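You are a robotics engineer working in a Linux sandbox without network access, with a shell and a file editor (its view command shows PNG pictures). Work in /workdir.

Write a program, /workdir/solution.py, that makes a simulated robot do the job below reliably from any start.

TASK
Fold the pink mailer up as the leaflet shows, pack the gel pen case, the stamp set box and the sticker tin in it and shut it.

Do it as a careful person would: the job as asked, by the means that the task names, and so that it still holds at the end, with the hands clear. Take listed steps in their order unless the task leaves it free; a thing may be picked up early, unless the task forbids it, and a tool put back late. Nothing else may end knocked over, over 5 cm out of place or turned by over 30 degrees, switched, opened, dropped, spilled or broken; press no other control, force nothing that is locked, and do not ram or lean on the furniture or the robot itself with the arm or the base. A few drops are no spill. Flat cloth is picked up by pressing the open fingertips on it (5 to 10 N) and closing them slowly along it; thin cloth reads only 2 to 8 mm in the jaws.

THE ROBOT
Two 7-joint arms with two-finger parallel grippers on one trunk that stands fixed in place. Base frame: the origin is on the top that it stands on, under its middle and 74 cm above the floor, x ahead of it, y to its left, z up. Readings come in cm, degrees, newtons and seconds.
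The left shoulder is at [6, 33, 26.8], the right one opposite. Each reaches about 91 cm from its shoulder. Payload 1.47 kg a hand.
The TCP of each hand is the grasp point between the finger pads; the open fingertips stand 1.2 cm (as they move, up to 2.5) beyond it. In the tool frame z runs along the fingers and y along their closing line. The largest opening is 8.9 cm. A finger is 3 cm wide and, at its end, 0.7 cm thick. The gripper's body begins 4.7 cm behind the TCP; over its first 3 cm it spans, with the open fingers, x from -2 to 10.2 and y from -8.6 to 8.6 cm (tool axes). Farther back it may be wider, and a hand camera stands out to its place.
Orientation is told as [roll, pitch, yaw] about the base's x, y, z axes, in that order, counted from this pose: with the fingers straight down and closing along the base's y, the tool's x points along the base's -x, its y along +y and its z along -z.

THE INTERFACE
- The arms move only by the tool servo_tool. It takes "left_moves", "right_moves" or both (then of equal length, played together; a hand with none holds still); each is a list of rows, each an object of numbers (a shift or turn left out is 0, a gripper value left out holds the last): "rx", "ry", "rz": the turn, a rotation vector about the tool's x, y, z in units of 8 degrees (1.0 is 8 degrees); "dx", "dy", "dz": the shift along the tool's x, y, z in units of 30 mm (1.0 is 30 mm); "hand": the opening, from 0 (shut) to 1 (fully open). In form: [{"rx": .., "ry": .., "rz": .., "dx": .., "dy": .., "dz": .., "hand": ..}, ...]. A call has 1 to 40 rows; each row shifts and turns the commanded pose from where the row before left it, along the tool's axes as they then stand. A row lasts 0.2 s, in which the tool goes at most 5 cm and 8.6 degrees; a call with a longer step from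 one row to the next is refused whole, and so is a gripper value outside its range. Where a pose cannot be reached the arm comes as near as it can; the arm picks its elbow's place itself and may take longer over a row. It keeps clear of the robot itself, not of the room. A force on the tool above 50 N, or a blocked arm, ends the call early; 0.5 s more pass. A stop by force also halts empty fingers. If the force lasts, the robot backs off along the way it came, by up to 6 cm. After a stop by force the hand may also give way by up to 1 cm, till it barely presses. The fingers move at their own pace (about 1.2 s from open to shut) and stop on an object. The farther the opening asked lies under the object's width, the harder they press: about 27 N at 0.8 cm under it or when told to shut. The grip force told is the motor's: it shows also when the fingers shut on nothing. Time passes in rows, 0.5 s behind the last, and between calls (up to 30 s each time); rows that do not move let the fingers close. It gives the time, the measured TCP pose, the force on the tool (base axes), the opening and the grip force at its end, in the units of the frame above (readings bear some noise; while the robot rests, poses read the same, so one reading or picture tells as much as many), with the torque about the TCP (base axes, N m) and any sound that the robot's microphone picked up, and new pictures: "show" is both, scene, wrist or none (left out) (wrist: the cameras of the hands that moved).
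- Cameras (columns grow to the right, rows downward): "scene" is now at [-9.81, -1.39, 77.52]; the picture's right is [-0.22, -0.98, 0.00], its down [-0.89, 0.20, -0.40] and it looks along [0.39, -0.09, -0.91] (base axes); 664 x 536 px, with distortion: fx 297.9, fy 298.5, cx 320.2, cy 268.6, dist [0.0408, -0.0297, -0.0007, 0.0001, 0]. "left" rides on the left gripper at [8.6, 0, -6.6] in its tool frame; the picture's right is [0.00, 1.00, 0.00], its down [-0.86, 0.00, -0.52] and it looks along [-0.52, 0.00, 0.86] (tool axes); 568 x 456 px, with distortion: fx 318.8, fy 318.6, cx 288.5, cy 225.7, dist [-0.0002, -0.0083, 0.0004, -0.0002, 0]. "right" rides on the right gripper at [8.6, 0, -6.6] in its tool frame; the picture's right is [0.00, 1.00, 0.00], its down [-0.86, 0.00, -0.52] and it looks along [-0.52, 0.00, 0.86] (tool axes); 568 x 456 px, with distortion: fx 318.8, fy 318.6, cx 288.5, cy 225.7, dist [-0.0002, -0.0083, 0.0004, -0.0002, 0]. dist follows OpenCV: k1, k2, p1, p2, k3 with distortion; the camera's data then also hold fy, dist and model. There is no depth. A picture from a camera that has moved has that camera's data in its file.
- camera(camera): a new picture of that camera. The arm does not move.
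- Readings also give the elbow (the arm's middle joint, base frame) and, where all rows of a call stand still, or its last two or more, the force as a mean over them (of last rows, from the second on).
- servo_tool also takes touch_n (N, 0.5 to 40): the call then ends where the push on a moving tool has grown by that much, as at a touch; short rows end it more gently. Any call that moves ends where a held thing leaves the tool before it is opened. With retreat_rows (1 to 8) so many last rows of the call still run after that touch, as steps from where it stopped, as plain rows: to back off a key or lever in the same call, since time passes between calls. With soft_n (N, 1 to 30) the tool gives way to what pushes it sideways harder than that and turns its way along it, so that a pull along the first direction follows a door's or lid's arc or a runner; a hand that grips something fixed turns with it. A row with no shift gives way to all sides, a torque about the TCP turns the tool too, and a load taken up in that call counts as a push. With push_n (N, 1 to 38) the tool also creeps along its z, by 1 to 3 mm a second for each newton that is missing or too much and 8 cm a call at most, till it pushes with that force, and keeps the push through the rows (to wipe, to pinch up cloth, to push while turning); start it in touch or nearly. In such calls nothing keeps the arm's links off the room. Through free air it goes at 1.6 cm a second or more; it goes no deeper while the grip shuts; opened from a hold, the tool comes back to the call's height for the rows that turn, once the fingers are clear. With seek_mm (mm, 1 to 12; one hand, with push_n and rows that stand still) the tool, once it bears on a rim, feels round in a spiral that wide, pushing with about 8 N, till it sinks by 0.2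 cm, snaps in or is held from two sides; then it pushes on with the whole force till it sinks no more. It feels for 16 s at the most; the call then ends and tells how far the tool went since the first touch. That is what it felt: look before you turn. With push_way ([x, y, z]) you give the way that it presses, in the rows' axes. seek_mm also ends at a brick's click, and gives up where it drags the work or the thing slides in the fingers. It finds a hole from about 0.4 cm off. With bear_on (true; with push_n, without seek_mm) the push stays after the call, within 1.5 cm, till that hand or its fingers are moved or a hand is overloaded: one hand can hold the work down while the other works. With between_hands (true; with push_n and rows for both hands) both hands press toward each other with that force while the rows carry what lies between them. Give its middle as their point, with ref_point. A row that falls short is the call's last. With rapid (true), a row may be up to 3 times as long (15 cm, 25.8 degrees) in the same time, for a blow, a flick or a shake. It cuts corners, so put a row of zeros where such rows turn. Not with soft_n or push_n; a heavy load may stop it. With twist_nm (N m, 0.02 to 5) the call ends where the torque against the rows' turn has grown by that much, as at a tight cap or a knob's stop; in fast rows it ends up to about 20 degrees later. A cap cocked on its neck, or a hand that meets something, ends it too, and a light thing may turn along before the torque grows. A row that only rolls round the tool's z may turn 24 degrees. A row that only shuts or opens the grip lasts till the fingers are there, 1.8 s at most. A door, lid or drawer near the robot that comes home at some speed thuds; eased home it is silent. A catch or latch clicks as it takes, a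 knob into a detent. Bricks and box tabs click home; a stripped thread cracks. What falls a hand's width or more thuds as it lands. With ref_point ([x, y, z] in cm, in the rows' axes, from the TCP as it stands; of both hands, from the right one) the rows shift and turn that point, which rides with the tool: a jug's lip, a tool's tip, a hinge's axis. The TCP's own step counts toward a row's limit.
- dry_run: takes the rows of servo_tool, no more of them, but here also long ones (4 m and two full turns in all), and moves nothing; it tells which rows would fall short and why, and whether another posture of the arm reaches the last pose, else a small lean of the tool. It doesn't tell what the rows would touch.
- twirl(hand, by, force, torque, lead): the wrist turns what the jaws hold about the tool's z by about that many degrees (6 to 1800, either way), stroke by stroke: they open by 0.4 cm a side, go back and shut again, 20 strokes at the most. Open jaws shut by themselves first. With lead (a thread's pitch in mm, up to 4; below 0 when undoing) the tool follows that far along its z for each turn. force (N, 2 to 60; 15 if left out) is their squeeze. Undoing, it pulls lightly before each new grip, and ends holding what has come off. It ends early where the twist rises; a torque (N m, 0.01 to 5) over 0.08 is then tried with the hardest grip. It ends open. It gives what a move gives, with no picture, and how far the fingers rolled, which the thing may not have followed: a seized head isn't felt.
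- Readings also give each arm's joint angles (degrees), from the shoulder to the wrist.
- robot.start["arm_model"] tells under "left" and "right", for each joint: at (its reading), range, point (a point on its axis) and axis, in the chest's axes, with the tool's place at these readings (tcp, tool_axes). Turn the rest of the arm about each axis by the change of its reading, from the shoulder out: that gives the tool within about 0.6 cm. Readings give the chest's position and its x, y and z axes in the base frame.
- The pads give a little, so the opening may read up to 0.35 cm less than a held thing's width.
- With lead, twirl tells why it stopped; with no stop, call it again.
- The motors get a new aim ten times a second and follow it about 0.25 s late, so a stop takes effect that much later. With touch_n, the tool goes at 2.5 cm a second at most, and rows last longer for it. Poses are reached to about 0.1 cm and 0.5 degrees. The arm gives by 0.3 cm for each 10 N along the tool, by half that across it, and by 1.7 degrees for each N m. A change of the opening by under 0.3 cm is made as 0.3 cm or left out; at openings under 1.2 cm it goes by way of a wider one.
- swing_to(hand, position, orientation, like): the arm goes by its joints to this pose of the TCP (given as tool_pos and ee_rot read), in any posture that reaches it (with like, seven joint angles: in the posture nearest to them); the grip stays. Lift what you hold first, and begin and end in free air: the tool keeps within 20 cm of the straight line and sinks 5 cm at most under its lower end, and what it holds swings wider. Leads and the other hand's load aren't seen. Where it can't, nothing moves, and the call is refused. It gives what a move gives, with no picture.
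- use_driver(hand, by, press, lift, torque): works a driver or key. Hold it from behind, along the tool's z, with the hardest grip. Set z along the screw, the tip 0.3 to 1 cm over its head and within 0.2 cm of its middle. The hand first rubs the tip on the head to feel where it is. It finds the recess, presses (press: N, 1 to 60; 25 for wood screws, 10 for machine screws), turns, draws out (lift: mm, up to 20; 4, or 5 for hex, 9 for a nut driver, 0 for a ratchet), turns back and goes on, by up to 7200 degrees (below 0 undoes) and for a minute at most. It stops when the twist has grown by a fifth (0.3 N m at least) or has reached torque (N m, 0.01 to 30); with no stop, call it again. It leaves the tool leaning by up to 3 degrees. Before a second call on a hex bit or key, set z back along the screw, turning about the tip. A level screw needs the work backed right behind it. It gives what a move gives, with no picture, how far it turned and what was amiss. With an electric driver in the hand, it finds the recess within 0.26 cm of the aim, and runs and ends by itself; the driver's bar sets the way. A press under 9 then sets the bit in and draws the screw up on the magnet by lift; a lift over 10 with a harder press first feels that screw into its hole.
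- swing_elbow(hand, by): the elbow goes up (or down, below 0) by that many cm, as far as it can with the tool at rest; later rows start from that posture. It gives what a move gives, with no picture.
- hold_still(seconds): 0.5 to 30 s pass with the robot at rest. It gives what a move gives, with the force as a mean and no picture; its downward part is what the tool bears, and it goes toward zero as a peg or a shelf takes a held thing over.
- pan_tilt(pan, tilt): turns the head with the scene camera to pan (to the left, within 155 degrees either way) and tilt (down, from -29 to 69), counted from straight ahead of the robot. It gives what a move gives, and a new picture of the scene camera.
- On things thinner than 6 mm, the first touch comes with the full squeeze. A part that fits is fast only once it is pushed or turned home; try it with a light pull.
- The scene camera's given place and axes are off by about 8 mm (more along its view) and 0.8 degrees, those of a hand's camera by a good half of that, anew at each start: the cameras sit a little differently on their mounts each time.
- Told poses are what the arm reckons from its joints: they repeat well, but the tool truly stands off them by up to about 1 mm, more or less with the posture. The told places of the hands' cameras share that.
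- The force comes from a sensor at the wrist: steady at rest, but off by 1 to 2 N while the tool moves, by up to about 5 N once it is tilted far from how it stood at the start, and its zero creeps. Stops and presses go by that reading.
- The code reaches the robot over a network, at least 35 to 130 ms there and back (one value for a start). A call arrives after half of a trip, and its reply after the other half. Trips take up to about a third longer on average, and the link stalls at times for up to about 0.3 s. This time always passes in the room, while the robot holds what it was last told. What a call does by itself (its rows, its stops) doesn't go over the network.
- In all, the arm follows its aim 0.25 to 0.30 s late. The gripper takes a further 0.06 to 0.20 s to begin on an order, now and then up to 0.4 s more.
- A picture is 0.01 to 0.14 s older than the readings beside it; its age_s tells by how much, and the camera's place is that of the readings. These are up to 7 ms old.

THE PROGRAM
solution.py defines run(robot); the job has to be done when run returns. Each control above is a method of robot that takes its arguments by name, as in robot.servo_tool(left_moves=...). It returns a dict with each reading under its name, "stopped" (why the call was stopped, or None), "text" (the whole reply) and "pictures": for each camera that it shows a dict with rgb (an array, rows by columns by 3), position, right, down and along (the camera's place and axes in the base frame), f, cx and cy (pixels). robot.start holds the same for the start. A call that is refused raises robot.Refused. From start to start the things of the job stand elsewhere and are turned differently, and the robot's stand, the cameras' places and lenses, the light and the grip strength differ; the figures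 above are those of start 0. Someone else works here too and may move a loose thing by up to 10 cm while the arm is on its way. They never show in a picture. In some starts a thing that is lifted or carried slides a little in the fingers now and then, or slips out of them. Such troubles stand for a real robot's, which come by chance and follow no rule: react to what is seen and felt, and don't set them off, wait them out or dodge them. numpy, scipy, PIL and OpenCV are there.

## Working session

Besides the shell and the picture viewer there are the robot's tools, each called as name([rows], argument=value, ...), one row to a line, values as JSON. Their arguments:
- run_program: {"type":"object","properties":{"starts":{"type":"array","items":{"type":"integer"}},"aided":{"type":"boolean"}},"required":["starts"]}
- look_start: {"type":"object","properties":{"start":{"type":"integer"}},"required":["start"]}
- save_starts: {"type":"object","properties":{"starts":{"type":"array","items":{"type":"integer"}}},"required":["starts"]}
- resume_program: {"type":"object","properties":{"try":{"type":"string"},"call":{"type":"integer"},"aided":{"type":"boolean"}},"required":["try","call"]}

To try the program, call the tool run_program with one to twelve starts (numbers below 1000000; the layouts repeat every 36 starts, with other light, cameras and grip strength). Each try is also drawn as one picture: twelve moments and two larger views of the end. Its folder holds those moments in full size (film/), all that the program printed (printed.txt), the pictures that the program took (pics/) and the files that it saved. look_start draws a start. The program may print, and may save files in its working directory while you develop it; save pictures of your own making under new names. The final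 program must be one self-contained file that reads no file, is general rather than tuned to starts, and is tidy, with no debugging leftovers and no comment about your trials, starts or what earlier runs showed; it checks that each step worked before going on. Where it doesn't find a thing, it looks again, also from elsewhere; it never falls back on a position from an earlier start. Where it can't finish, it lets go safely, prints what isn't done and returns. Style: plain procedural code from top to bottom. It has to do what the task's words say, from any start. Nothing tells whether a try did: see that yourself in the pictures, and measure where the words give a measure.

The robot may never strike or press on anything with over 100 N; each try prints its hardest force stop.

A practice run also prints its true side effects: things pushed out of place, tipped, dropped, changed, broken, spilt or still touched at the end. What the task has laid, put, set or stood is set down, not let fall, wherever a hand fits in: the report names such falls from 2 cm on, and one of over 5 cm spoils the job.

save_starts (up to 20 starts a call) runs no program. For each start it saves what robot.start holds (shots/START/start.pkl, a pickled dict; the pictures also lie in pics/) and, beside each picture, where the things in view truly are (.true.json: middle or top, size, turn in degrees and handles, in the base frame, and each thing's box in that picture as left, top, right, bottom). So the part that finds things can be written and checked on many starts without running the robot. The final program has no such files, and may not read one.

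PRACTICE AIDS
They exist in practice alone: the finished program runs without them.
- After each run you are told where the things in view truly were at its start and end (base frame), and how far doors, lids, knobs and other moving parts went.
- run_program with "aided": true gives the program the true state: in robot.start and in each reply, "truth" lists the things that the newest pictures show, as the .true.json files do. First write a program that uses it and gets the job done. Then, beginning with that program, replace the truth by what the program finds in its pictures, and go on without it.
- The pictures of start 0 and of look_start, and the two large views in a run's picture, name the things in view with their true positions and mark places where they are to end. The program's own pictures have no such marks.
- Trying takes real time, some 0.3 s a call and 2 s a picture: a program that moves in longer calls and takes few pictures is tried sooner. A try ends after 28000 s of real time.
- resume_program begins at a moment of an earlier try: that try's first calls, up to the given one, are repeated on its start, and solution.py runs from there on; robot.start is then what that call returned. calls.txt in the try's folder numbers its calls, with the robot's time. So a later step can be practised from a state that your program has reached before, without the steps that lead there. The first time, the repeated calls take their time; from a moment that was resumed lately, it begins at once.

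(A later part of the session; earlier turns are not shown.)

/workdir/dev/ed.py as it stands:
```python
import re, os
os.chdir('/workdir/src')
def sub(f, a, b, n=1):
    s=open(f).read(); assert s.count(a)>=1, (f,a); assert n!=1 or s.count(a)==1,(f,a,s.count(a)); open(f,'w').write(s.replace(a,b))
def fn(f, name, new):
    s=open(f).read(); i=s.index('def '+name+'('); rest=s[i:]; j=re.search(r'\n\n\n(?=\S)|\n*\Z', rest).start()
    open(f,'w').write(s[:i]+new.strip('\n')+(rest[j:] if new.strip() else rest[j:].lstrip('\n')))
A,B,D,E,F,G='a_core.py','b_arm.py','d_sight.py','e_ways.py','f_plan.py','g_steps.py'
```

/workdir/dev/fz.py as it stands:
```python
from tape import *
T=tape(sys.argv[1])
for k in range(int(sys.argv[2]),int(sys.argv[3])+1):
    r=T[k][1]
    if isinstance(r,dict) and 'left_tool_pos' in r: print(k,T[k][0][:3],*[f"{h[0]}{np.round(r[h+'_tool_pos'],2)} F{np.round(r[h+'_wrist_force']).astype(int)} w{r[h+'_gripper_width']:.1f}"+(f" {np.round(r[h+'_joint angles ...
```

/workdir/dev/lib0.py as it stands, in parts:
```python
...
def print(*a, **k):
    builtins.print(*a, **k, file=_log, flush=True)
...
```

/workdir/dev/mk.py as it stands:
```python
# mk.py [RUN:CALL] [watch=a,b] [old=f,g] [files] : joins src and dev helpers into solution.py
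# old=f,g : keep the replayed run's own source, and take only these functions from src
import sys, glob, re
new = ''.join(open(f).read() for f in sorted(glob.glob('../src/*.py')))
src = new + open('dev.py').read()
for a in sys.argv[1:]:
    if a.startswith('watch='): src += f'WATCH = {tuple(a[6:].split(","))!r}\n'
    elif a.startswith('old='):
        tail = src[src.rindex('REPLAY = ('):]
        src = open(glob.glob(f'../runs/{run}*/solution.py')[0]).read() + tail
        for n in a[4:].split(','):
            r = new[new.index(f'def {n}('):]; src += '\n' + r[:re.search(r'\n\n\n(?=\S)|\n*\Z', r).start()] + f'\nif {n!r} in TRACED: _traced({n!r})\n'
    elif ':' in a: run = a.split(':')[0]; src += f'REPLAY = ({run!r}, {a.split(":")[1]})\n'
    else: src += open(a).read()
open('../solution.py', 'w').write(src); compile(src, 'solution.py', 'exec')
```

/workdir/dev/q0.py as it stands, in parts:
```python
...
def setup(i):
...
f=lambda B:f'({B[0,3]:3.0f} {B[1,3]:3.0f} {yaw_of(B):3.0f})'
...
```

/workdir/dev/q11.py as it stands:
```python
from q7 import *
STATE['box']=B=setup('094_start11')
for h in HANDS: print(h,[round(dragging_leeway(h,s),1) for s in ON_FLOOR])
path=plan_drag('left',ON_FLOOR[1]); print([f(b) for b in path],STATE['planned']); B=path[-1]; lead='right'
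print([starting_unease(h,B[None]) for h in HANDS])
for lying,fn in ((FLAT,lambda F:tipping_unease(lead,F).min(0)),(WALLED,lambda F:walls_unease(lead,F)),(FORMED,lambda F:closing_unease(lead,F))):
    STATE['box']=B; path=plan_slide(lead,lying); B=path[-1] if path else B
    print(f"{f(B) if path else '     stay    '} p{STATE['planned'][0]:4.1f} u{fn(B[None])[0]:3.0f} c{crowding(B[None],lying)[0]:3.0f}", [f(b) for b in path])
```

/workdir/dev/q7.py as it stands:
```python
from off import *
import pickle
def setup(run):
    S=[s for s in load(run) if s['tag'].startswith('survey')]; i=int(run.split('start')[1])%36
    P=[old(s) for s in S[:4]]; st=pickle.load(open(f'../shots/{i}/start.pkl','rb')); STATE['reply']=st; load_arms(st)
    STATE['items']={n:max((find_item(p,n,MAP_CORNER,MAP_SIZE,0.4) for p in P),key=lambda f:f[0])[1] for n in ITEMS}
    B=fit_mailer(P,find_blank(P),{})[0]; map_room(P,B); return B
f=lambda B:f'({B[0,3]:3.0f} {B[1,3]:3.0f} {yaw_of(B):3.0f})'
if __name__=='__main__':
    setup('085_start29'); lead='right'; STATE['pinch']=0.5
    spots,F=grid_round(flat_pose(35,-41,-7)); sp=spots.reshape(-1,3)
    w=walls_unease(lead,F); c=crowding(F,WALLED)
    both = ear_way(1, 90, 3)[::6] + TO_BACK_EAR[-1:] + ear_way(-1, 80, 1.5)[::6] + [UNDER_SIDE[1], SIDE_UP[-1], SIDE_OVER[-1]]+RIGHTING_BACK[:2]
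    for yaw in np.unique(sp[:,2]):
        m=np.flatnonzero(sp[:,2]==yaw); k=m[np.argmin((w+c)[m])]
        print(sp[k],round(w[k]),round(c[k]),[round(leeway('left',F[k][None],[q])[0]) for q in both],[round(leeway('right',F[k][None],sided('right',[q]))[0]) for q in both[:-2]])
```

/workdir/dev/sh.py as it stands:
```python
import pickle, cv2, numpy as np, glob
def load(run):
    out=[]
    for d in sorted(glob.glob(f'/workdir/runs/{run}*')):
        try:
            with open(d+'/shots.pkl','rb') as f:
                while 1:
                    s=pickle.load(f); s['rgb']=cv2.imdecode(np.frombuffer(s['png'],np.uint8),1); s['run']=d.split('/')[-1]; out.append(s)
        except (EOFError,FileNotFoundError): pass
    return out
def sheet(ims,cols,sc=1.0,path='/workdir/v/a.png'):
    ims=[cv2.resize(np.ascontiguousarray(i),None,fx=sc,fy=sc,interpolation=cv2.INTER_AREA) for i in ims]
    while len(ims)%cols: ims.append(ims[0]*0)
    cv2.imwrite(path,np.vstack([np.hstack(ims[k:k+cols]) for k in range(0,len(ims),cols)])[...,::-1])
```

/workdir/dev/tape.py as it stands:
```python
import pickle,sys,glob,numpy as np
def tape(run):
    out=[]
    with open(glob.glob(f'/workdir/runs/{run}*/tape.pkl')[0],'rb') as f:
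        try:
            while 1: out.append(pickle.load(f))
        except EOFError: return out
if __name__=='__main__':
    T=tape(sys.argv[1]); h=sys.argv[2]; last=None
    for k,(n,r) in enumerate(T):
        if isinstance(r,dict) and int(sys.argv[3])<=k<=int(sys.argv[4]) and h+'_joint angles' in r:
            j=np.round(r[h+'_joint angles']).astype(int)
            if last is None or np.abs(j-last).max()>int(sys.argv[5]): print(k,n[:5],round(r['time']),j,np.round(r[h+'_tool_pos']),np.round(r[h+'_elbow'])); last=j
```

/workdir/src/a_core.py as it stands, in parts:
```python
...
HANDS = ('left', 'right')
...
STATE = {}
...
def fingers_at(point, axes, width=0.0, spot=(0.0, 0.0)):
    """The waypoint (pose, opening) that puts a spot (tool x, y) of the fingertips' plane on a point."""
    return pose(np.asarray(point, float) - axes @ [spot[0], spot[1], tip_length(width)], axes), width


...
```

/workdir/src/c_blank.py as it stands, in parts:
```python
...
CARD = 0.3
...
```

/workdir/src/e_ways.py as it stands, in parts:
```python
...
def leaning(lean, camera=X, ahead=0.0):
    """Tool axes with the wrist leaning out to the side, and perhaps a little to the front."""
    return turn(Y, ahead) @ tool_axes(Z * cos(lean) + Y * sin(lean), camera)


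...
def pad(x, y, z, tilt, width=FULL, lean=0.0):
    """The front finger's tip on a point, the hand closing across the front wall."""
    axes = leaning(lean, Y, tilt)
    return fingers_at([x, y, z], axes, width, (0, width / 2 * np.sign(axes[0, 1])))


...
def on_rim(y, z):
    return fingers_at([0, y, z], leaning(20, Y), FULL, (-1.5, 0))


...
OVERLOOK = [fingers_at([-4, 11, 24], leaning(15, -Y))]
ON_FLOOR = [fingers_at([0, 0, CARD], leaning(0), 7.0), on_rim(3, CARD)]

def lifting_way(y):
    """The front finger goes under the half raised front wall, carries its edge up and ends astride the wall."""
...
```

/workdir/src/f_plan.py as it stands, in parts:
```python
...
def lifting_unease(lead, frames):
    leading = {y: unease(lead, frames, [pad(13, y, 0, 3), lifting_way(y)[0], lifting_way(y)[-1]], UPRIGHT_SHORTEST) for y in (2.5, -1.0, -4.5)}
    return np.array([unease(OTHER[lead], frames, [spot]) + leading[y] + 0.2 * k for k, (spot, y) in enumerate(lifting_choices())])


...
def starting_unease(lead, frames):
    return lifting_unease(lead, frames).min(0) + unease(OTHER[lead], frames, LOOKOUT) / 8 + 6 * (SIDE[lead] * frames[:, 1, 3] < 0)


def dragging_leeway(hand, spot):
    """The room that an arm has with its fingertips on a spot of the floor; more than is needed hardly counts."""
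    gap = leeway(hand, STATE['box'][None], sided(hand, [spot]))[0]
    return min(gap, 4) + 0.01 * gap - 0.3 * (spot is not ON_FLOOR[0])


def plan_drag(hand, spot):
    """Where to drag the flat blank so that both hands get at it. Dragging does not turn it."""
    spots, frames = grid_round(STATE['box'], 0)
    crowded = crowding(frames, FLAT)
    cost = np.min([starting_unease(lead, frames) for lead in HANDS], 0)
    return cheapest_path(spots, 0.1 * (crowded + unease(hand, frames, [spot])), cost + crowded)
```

View /workdir/runs/097_start11/film.png

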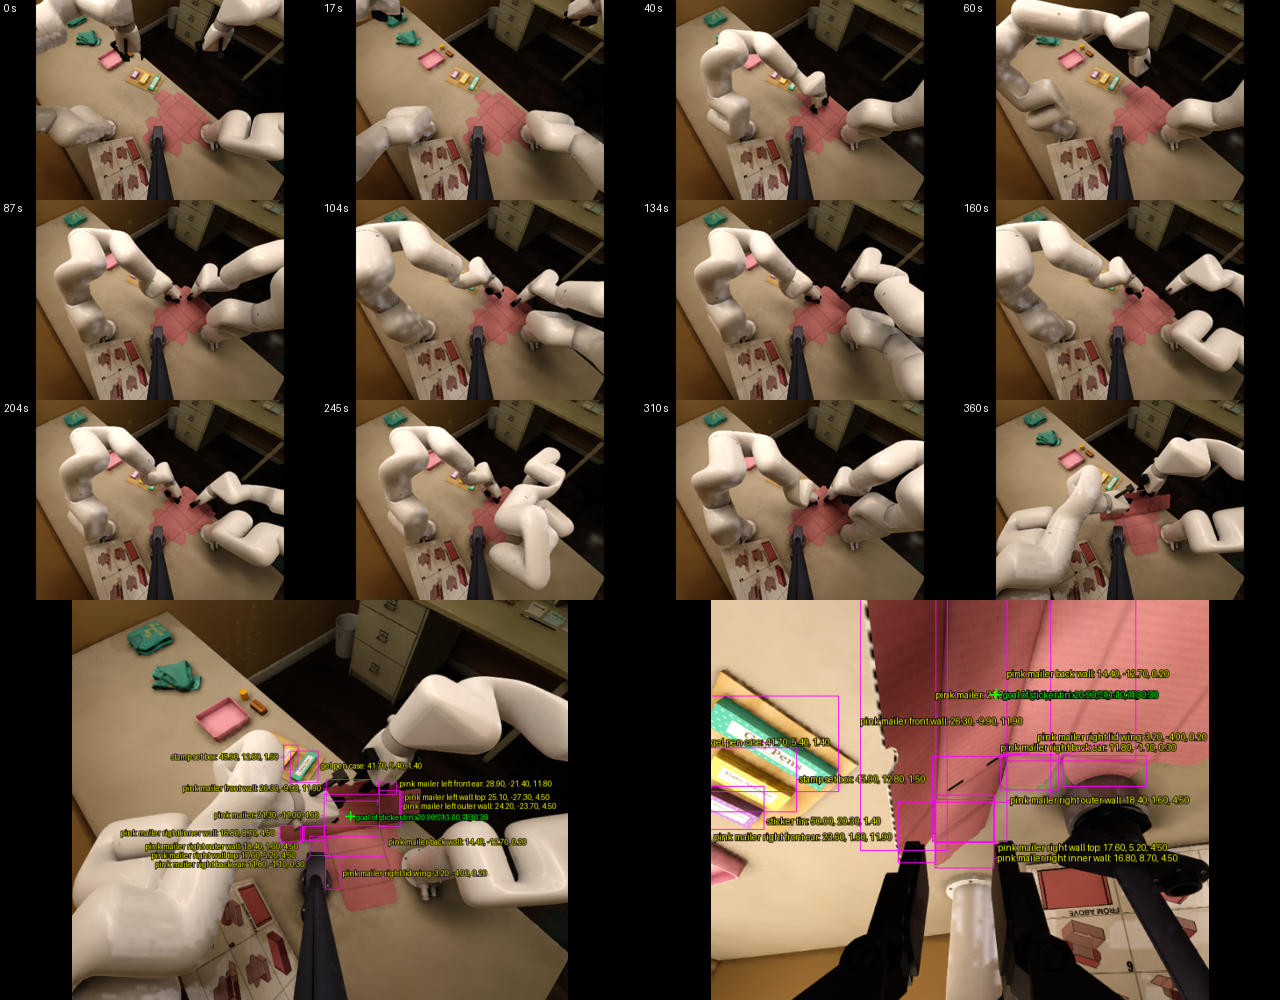

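```bash
cd /workdir/dev; python3 fz.py 097_start11 10 30 left | cut -c1-100; echo; python3 fz.py 097_start11 40 62 right| cut -c1-140; echo; python3 fz.py 097_start11 192 210 left right; grep "look . " ../runs/097_start11/log.txt | sed -n '1,14p;38,60p' | cut -c1-120
```

```text
10 ser l[44.54 35.96 46.91] F[-1  1 -1] w0.0 [ -5 -43  -1 130   4  56  -7] r[ 37.99 -66.    34.4 ] F
11 ser l[ 20.67 -12.7   20.93] F[0 0 0] w8.9 [  7  -3  58 125  27  53  94] r[ 38.09 -65.97  34.4 ] F
13 ser l[ 20.87 -12.98   1.89] F[ 0  2 11] w8.9 [ 24  29  42 132   0  20 105] r[ 38.08 -65.97  34.41
14 ser l[ 20.87 -13.     1.84] F[-2  8 26] w9.0 [ 24  29  42 132   0  21 106] r[ 38.08 -65.97  34.41
15 ser l[ 21.4  -13.82   1.85] F[0 1 4] w9.0 [ 26  30  40 129   0  23 106] r[ 38.09 -65.98  34.4 ] F
16 ser l[ 21.31 -13.62  21.86] F[0 0 1] w8.9 [ 11   1  54 120  21  55  97] r[ 38.09 -65.97  34.4 ] F
18 ser l[ 21.17 -13.27  20.9 ] F[0 0 0] w8.9 [ 11   0  54 123  24  52  94] r[ 38.09 -65.98  34.4 ] F
20 ser l[ 21.11 -13.47   1.9 ] F[-2  4 15] w8.9 [ 25  29  41 131   2  21 103] r[ 38.08 -65.97  34.41
21 ser l[ 21.14 -13.53   1.85] F[-4 10 28] w9.0 [ 26  29  40 131   2  21 103] r[ 38.08 -65.97  34.41
22 ser l[ 22.26 -14.84   1.83] F[0 1 4] w9.0 [ 28  32  38 126   1  25 104] r[ 38.09 -65.98  34.4 ] F
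23 ser l[ 22.14 -14.61  21.86] F[1 0 0] w8.9 [ 16   5  49 118  19  55  99] r[ 38.09 -65.97  34.4 ] F
25 ser l[ 21.79 -14.26  20.91] F[1 0 0] w8.9 [ 16   3  49 121  21  52  96] r[ 38.09 -65.98  34.4 ] F
27 ser l[ 21.85 -14.35   1.91] F[-1  2 11] w8.9 [ 27  30  39 128   3  22 102] r[ 38.08 -65.97  34.41
28 ser l[ 21.85 -14.38   1.86] F[-3  9 26] w8.9 [ 28  30  38 128   3  22 102] r[ 38.08 -65.97  34.41
29 ser l[ 28.84 -19.31   1.83] F[-7  0 19] w9.0 [ 31  40  32 109   0  32 101] r[ 38.08 -65.97  34.41
30 ser l[ 29.26 -18.67  20.81] F[1 0 0] w8.9 [ 24  20  40 104   8  56 101] r[ 38.09 -65.97  34.4 ] F

40 ser l[ 40.9  -13.52  24.15] F[1 0 0] w0.0 r[ 29.59 -27.72  14.41] F[0 0 0] w8.9 [-10 -44  22 165  20  60 133]
41 ser l[ 27.35 -12.96  10.64] F[0 0 0] w0.0 r[ 29.6  -27.69  14.41] F[0 0 0] w8.9 [-10 -44  22 165  20  60 133]
43 ser l[ 27.59 -12.79   3.  ] F[0 1 0] w0.0 r[ 29.6  -27.7   14.41] F[0 0 0] w8.9 [-10 -44  22 165  20  60 133]
44 ser l[ 27.64 -12.85   2.56] F[0 2 5] w0.0 r[ 29.6  -27.7   14.41] F[0 0 0] w8.9 [-10 -44  22 165  20  60 133]
45 ser l[ 27.66 -12.83   2.45] F[-3  6 16] w0.0 r[ 29.6  -27.7   14.41] F[0 0 0] w8.9 [-10 -44  22 165  20  60 133]
46 ser l[ 27.65 -12.82   2.4 ] F[-3  7 24] w0.0 r[ 29.59 -27.7   14.42] F[0 0 0] w8.9 [-10 -44  22 165  20  60 133]
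47 ser l[ 27.65 -12.83   2.38] F[-2  5 29] w0.0 r[ 29.6  -27.7   14.42] F[0 0 0] w8.9 [-10 -44  22 165  20  60 133]
48 ser l[ 27.65 -12.82   2.38] F[-1  2 29] w0.0 r[ 29.59 -27.7   14.42] F[0 0 0] w8.9 [-10 -44  22 165  20  60 133]
50 ser l[ 27.65 -12.82   2.38] F[-1  2 29] w0.0 r[ 32.5  -24.65   1.65] F[0 0 0] w8.9 [-15  -6  35 166  18  21 140]
51 ser l[ 27.65 -12.82   2.38] F[-1  2 29] w0.0 r[ 32.5  -24.6    1.51] F[0 0 0] w8.9 [-15  -6  35 166  18  20 141]
52 ser l[ 27.65 -12.82   2.38] F[-1  2 29] w0.0 r[ 32.52 -24.61   1.44] F[0 0 0] w8.9 [-16  -6  35 166  17  20 141]
53 ser l[ 27.65 -12.82   2.38] F[-1  2 29] w0.0 r[ 32.51 -24.6    1.25] F[0 0 0] w8.9 [-16  -5  35 166  17  20 141]
54 ser l[ 27.65 -12.82   2.38] F[-1  2 29] w0.0 r[ 32.53 -24.6    1.23] F[-1  0  3] w8.9 [-16  -5  35 166  17  20 141]
55 ser l[ 27.65 -12.82   2.38] F[-1  2 29] w0.0 r[ 31.98 -24.03   1.02] F[ 4 -6  2] w9.0 [-15  -5  36 167  18  19 142]
56 ser l[ 27.64 -12.81   2.38] F[-1  2 29] w0.0 r[ 31.96 -23.99   1.02] F[  8 -12   3] w9.0 [-15  -5  36 167  18  18 143]
57 ser l[ 27.67 -12.74   2.52] F[0 3 4] w0.0 r[ 31.82 -23.92   1.83] F[0 0 0] w8.9 [-14  -8  36 167  20  21 142]
58 ser l[ 27.68 -12.78   2.38] F[-2  4 33] w0.0 r[ 30.45 -22.25   5.31] F[0 0 0] w8.9 [ -7 -20  35 168  27  33 140]
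59 ser l[ 27.69 -12.78   2.38] F[-2  4 33] w0.0 r[ 25.87 -24.96   5.75] F[0 0 1] w8.9 [ -4 -34  18 178  43  43 115]
60 ser l[ 27.13 -12.19  11.51] F[1 1 0] w0.0 r[ 25.89 -24.95   5.75] F[0 0 1] w8.9 [ -4 -34  18 178  43  43 115]
61 ser l[ 27.17 -12.24  11.52] F[1 1 0] w0.0 r[ 25.9  -24.95   5.75] F[0 0 1] w8.9 [ -4 -34  18 178  43  43 115]
62 ser l[ 27.16 -12.24  11.52] F[1 1 0] w0.0 r[ 25.82 -24.91  14.76] F[0 0 1] w8.9 [ -9 -54  14 171  31  69 124]

192 ser l[ 25.8  -10.63  11.66] F[0 1 1] w0.0 [ 42   3  29 142  82   5  -2] r[ 27.16 -26.3    5.65] F[-1  2  9] w0.3 [ 50 -53 -73 175 -47  44 168]
193 ser l[ 39.62 -12.1   24.05] F[ 1 -1  1] w0.0 [ 29  19  17  95  21  70 -10] r[ 27.21 -26.34   5.65] F[-2  1 12] w0.3 [ 50 -53 -73 175 -47  44 168]
194 ser l[29.77 11.15 23.94] F[0 0 1] w0.0 [ 20 -49  13 160  33  53  32] r[37.39 -7.04  5.35] F[-5 -8 31] w0.7 [ 141  -54 -104  124  -38   64  135]
195 ser l[29.75 11.15 23.95] F[0 0 1] w0.0 [ 20 -49  13 160  33  53  32] r[36.09 -7.43  5.77] F[-7 -8 36] w0.8 [130 -47 -98 140 -48  46 139]
196 ser l[29.42 10.22 23.97] F[0 0 0] w0.0 [ 20 -48  15 160  34  52  34] r[36.09 -7.42  5.77] F[-8 -8 36] w0.8 [130 -47 -98 140 -48  46 139]
198 ser l[16.39 -4.22 14.62] F[0 1 0] w0.0 [ 67  -9  32 172  48 -34 -11] r[36.09 -7.4   5.77] F[-8 -8 36] w0.8 [130 -47 -98 140 -48  46 139]
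199 ser l[16.47 -4.22  3.1 ] F[0 1 0] w0.0 [ 66  35  24 165  30 -70  -4] r[36.08 -7.39  5.77] F[-8 -8 36] w0.8 [130 -47 -98 140 -48  46 139]
200 ser l[16.44 -4.16  2.95] F[ 0  4 12] w0.0 [ 66  36  24 165  30 -72  -4] r[36.08 -7.38  5.77] F[-8 -8 36] w0.8 [130 -47 -98 140 -48  46 139]
201 ser l[16.44 -4.16  2.94] F[-1  4 15] w0.0 [ 66  37  24 165  30 -72  -4] r[36.08 -7.38  5.77] F[-8 -8 36] w0.8 [130 -47 -98 140 -48  46 139]
202 ser l[16.44 -4.29  2.92] F[-1  3 14] w0.0 [ 66  37  24 165  30 -72  -4] r[ 22.99 -11.81  17.23] F[ 2 -2 16] w0.3 [ 92 -66 -49 164 -40  63 149]
203 ser l[16.45 -4.29  2.92] F[-1  2 14] w0.0 [ 66  37  24 165  30 -72  -4] r[ 22.99 -11.81  17.23] F[ 2 -3 20] w0.3 [ 92 -66 -49 164 -40  63 149]
204 ser l[16.45 -4.29  2.92] F[-1  2 14] w0.0 [ 66  37  24 165  30 -72  -4] r[ 22.99 -11.81  17.23] F[ 1  0 22] w0.3 [ 92 -66 -49 164 -40  63 149]
205 ser l[16.45 -4.29  2.92] F[-1  3 14] w0.0 [ 66  37  23 165  30 -72  -4] r[ 23.01 -11.8   17.23] F[ 0 -1 24] w0.3 [ 92 -66 -49 164 -40  63 149]
206 ser l[16.45 -4.29  2.92] F[-1  3 14] w0.0 [ 66  37  23 165  30 -72  -4] r[ 23.02 -11.8   17.22] F[ 0 -2 28] w0.3 [ 92 -66 -49 164 -40  63 148]
207 ser l[16.45 -4.29  2.92] F[-1  2 14] w0.0 [ 66  37  23 165  30 -72  -4] r[ 23.04 -11.79  17.22] F[ 0 -2 30] w0.3 [ 92 -66 -49 164 -40  63 148]
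208 ser l[16.45 -4.29  2.92] F[ 0  3 14] w0.0 [ 66  37  23 165  29 -72  -4] r[ 23.09 -11.79  17.2 ] F[ 0 -3 32] w0.3 [ 92 -66 -49 164 -40  63 148]
209 ser l[16.49 -4.3   2.99] F[-1  1  2] w0.0 [149  58 -60 169  -7 -59  66] r[ 23.14 -11.81  17.22] F[1 0 2] w0.3 [ 91 -66 -49 165 -40  62 148]
210 ser l[16.48 -4.32  3.01] F[-1  1  2] w0.0 [149  58 -60 169  -7 -60  66] r[ 23.15 -11.79  17.21] F[0 0 1] w2.8 [ 91 -66 -49 165 -40  62 148]
[28s c12] look l ok 0.95 moved(0.2 -0.0 -1) | true (0.1 -0.0 z0.2 y0 t0)
[34s c17] look l ok 0.95 moved(-7.3 -0.6 -1) | true (0.2 -0.0 z0.2 y1 t0)
[36s c19] look l ok 0.94 moved(0.0 -0.0 -0) | true (0.1 -0.0 z0.2 y1 t0)
[42s c24] look l ok 0.96 moved(-7.0 -0.6 -0) | true (0.2 0.0 z0.2 y0 t0)
[44s c26] look l ok 0.94 moved(-0.0 0.1 0) | true (0.2 -0.1 z0.2 y0 t0)
[52s c31] look l ok 0.97 moved(-1.7 -0.0 -2) | true (0.1 -0.1 z0.2 y0 t0)
[65s c37] look l ok 0.89 moved(0.4 0.2 1) | true (-0.3 -0.3 z0.2 y-0 t0)
[69s c39] look l ok 0.95 moved(-0.4 0.2 -0) | true (0.1 -0.5 z0.2 y0 t0)
[77s c42] look r ok 0.96 moved(0.1 0.3 0) | true (-0.2 -0.2 z0.2 y-1 t0)
[84s c49] look r ok 0.97 moved(0.1 -0.0 -0) | true (-0.2 -0.1 z0.2 y-1 t0)
[112s c65] look r ok 0.95 moved(-0.9 0.0 -1) front=-3 | true (0.3 -0.1 z0.2 y-0 t0) front=0
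[116s c68] look l ok 0.89 moved(0.4 -0.2 0) front=0 | true (-0.1 0.1 z0.2 y-0 t0) front=0
[120s c70] look l ok 0.95 moved(-0.1 0.0 -0) front=0 | true (-0.1 0.1 z0.2 y0 t0) front=0
[127s c73] look r ok 0.96 moved(0.2 0.1 0) front=3 | true (-0.3 0.0 z0.2 y-0 t0) front=0
```

```bash
cd /workdir/dev; python3 - <<'E'
exec(open('/workdir/dev/ed.py').read())
sub(E,'''on_rim(3, CARD)]''','''fingers_at([0, 6, CARD], leaning(20, Y), 7.0, (1.5, 0))]''')
sub(F,'''[pad(13, y, 0, 3), lifting_way(y)[0], lifting_way(y)[-1]]''','''[pad(13, y, 0, 3), lifting_way(y)[0], *lifting_way(y)[-3::2]]''')
E
python3 q11.py; cat q0.py; python3 mk.py
```

```text
left [np.float64(1.8), np.float64(3.8)]
right [np.float64(-1.6), np.float64(-13.7)]
['( 19 -18 -45)', '( 20 -19 -45)', '( 22 -21 -45)', '( 23 -22 -45)', '( 25 -23 -45)', '( 26 -24 -45)', '( 28 -24 -45)'] (np.float64(0.9), np.float64(0.2))
[array([428.22330542]), array([0.19571853])]
( 31  -7  21) p 2.1 u  4 c  3 ['( 26 -23 -39)', '( 25 -22 -33)', '( 23 -21 -27)', '( 22 -19 -21)', '( 22 -18 -15)', '( 22 -16  -9)', '( 23 -15  -3)', '( 25 -13   3)', '( 26 -12   9)', '( 28 -10  15)', '( 29  -9  19)', '( 31  -7  21)']
( 29  26  -9) p 2.7 u  1 c  0 ['( 29  -6  19)', '( 28  -4  15)', '( 26  -3   9)', '( 25  -1   5)', '( 25   0   3)', '( 25   2   3)', '( 25   3   3)', '( 25   5   3)', '( 25   6   3)', '( 25   8   3)', '( 25   9   3)', '( 25  11   3)', '( 25  12   3)', '( 25  14   3)', '( 25  15   3)', '( 25  17   3)', '( 25  18   3)', '( 25  20   3)', '( 25  21   1)', '( 26  23  -3)', '( 28  24  -7)', '( 29  26  -9)']
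     stay     p 0.0 u  3 c  0 []
from off import *
import pickle, lay
def setup(i):
    st=pickle.load(open(f'../shots/{i}/start.pkl','rb')); STATE['reply']=st; load_arms(st); STATE['mount']['scene']=np.zeros(6)
    p=prepared(dict(st['pictures']['scene'],hand='scene',balls=np.vstack([robot_balls(h)*[1,1,1,1.25] for h in HANDS]+[[[-7,0,z,6] for z in range(0,60,4)]])))
    T=lay.things(i); m=T['pink mailer']; B=flat_pose(*m['centre'][:2],m['yaw']%180-90)
    STATE['items']={n:flat_pose(*T[n]['centre'][:2],T[n]['yaw'],BOARD) for n in ITEMS}
    map_room([p],B)
    # truth for the board, caddy
    cells=plane(MAP_CORNER,MAP_SIZE,1.0,0.0); S=STATE['items']['stamp set box']; q=apply(inverse(S),cells); mask=(abs(q[...,0])<8.3)&(abs(q[...,1])<13.3)
    STATE['room']['low']=ndimage.distance_transform_edt(~mask)-ndimage.distance_transform_edt(mask)
    mask=np.zeros_like(mask); mask[0,0]=1
    for n in ('caddy','burnisher'):
        if n in T: q=apply(inverse(flat_pose(*T[n]['centre'][:2],T[n]['yaw'])),cells); mask|=(abs(q[...,0])<T[n]['size'][0]/2+.5)&(abs(q[...,1])<T[n]['size'][1]/2+.5)
    STATE['room']['tall']=ndimage.distance_transform_edt(~mask)-ndimage.distance_transform_edt(mask)
    return B
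f=lambda B:f'({B[0,3]:3.0f} {B[1,3]:3.0f} {yaw_of(B):3.0f})'
if __name__=='__main__':
  for i in map(int,sys.argv[1:]):
    B=setup(i); t=time.time(); lead='right' if B[1,3]<0 else 'left'
    out=f'{i:2d} {f(B)} lift '+' '.join(f'{h[0]}{lifting_unease(h,B[None]).min():.0f}/{lifting_unease(h,B[None]).argmin()}' for h in (lead,OTHER[lead]))
    for lying,fn in ((FLAT,lambda F:tipping_unease(lead,F).min(0)),(WALLED,lambda F:walls_unease(lead,F)),(FORMED,lambda F:closing_unease(lead,F))):
        STATE['box']=B; path=plan_slide(lead,lying); B=path[-1] if path else B
        out+=f" | {f(B) if path else '     stay    '} p{STATE['planned'][0]:4.1f} u{fn(B[None])[0]:3.0f} c{crowding(B[None],lying)[0]:3.0f}"
    print(out,f'{time.time()-t:.0f}s',flush=True)
```

```bash
cd /workdir/dev; cat > q12.py <<'E'
from q0 import *
import off
o=''
for i in range(36):
    B=setup(i); STATE['box']=B
    c=min(starting_unease(h,B[None])[0] for h in HANDS)
    if c>3:
        hand,spot=max(((hand,spot) for hand in HANDS for spot in ON_FLOOR),key=lambda c:dragging_leeway(*c)); p=plan_drag(hand,spot)
        print(i,f(B),round(c),hand,int(spot is not ON_FLOOR[0]),f(p[-1]) if p else '',STATE['planned'])
E
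python3 q12.py
```

```text
0 ( 29 -28  35) 5 left 0 ( 33 -28  35) (np.float64(0.3), np.float64(0.2))
3 ( 68 -44  16) 482 right 0 ( 44 -54  16) (np.float64(2.5), np.float64(9.1))
6 ( 20   9  40) 6 right 0 ( 26  10  40) (np.float64(0.4), np.float64(0.1))
7 ( 37 -55  14) 4 right 0 ( 39 -48  14) (np.float64(0.5), np.float64(0.2))
11 ( 18 -16 -45) 134 left 1 ( 28 -24 -45) (np.float64(1.0), np.float64(0.1))
16 ( 28 -55  -8) 7 right 0 ( 37 -48  -8) (np.float64(1.0), np.float64(1.3))
17 ( 34 -48 -35) 54 right 0 ( 28 -37 -35) (np.float64(1.7), np.float64(0.5))
19 ( 44 -57  -3) 67 right 0 ( 27 -60  -3) (np.float64(1.7), np.float64(25.4))
23 ( 23 -31  32) 36 right 1 ( 29 -25  32) (np.float64(0.6), np.float64(0.2))
24 ( 28 -29  31) 5 left 0 ( 31 -26  31) (np.float64(0.3), np.float64(0.2))
26 ( 28 -27  39) 7 left 0 ( 31 -24  39) (np.float64(0.3), np.float64(0.2))
28 ( 36 -36  37) 8 right 0 ( 41 -38  37) (np.float64(0.3), np.float64(0.2))
29 ( 28 -53 -14) 8 right 0 ( 28 -49 -14) (np.float64(0.3), np.float64(0.3))
30 ( 35 -51 -31) 65 right 0 ( 20 -50 -31) (np.float64(2.3), np.float64(15.5))
```

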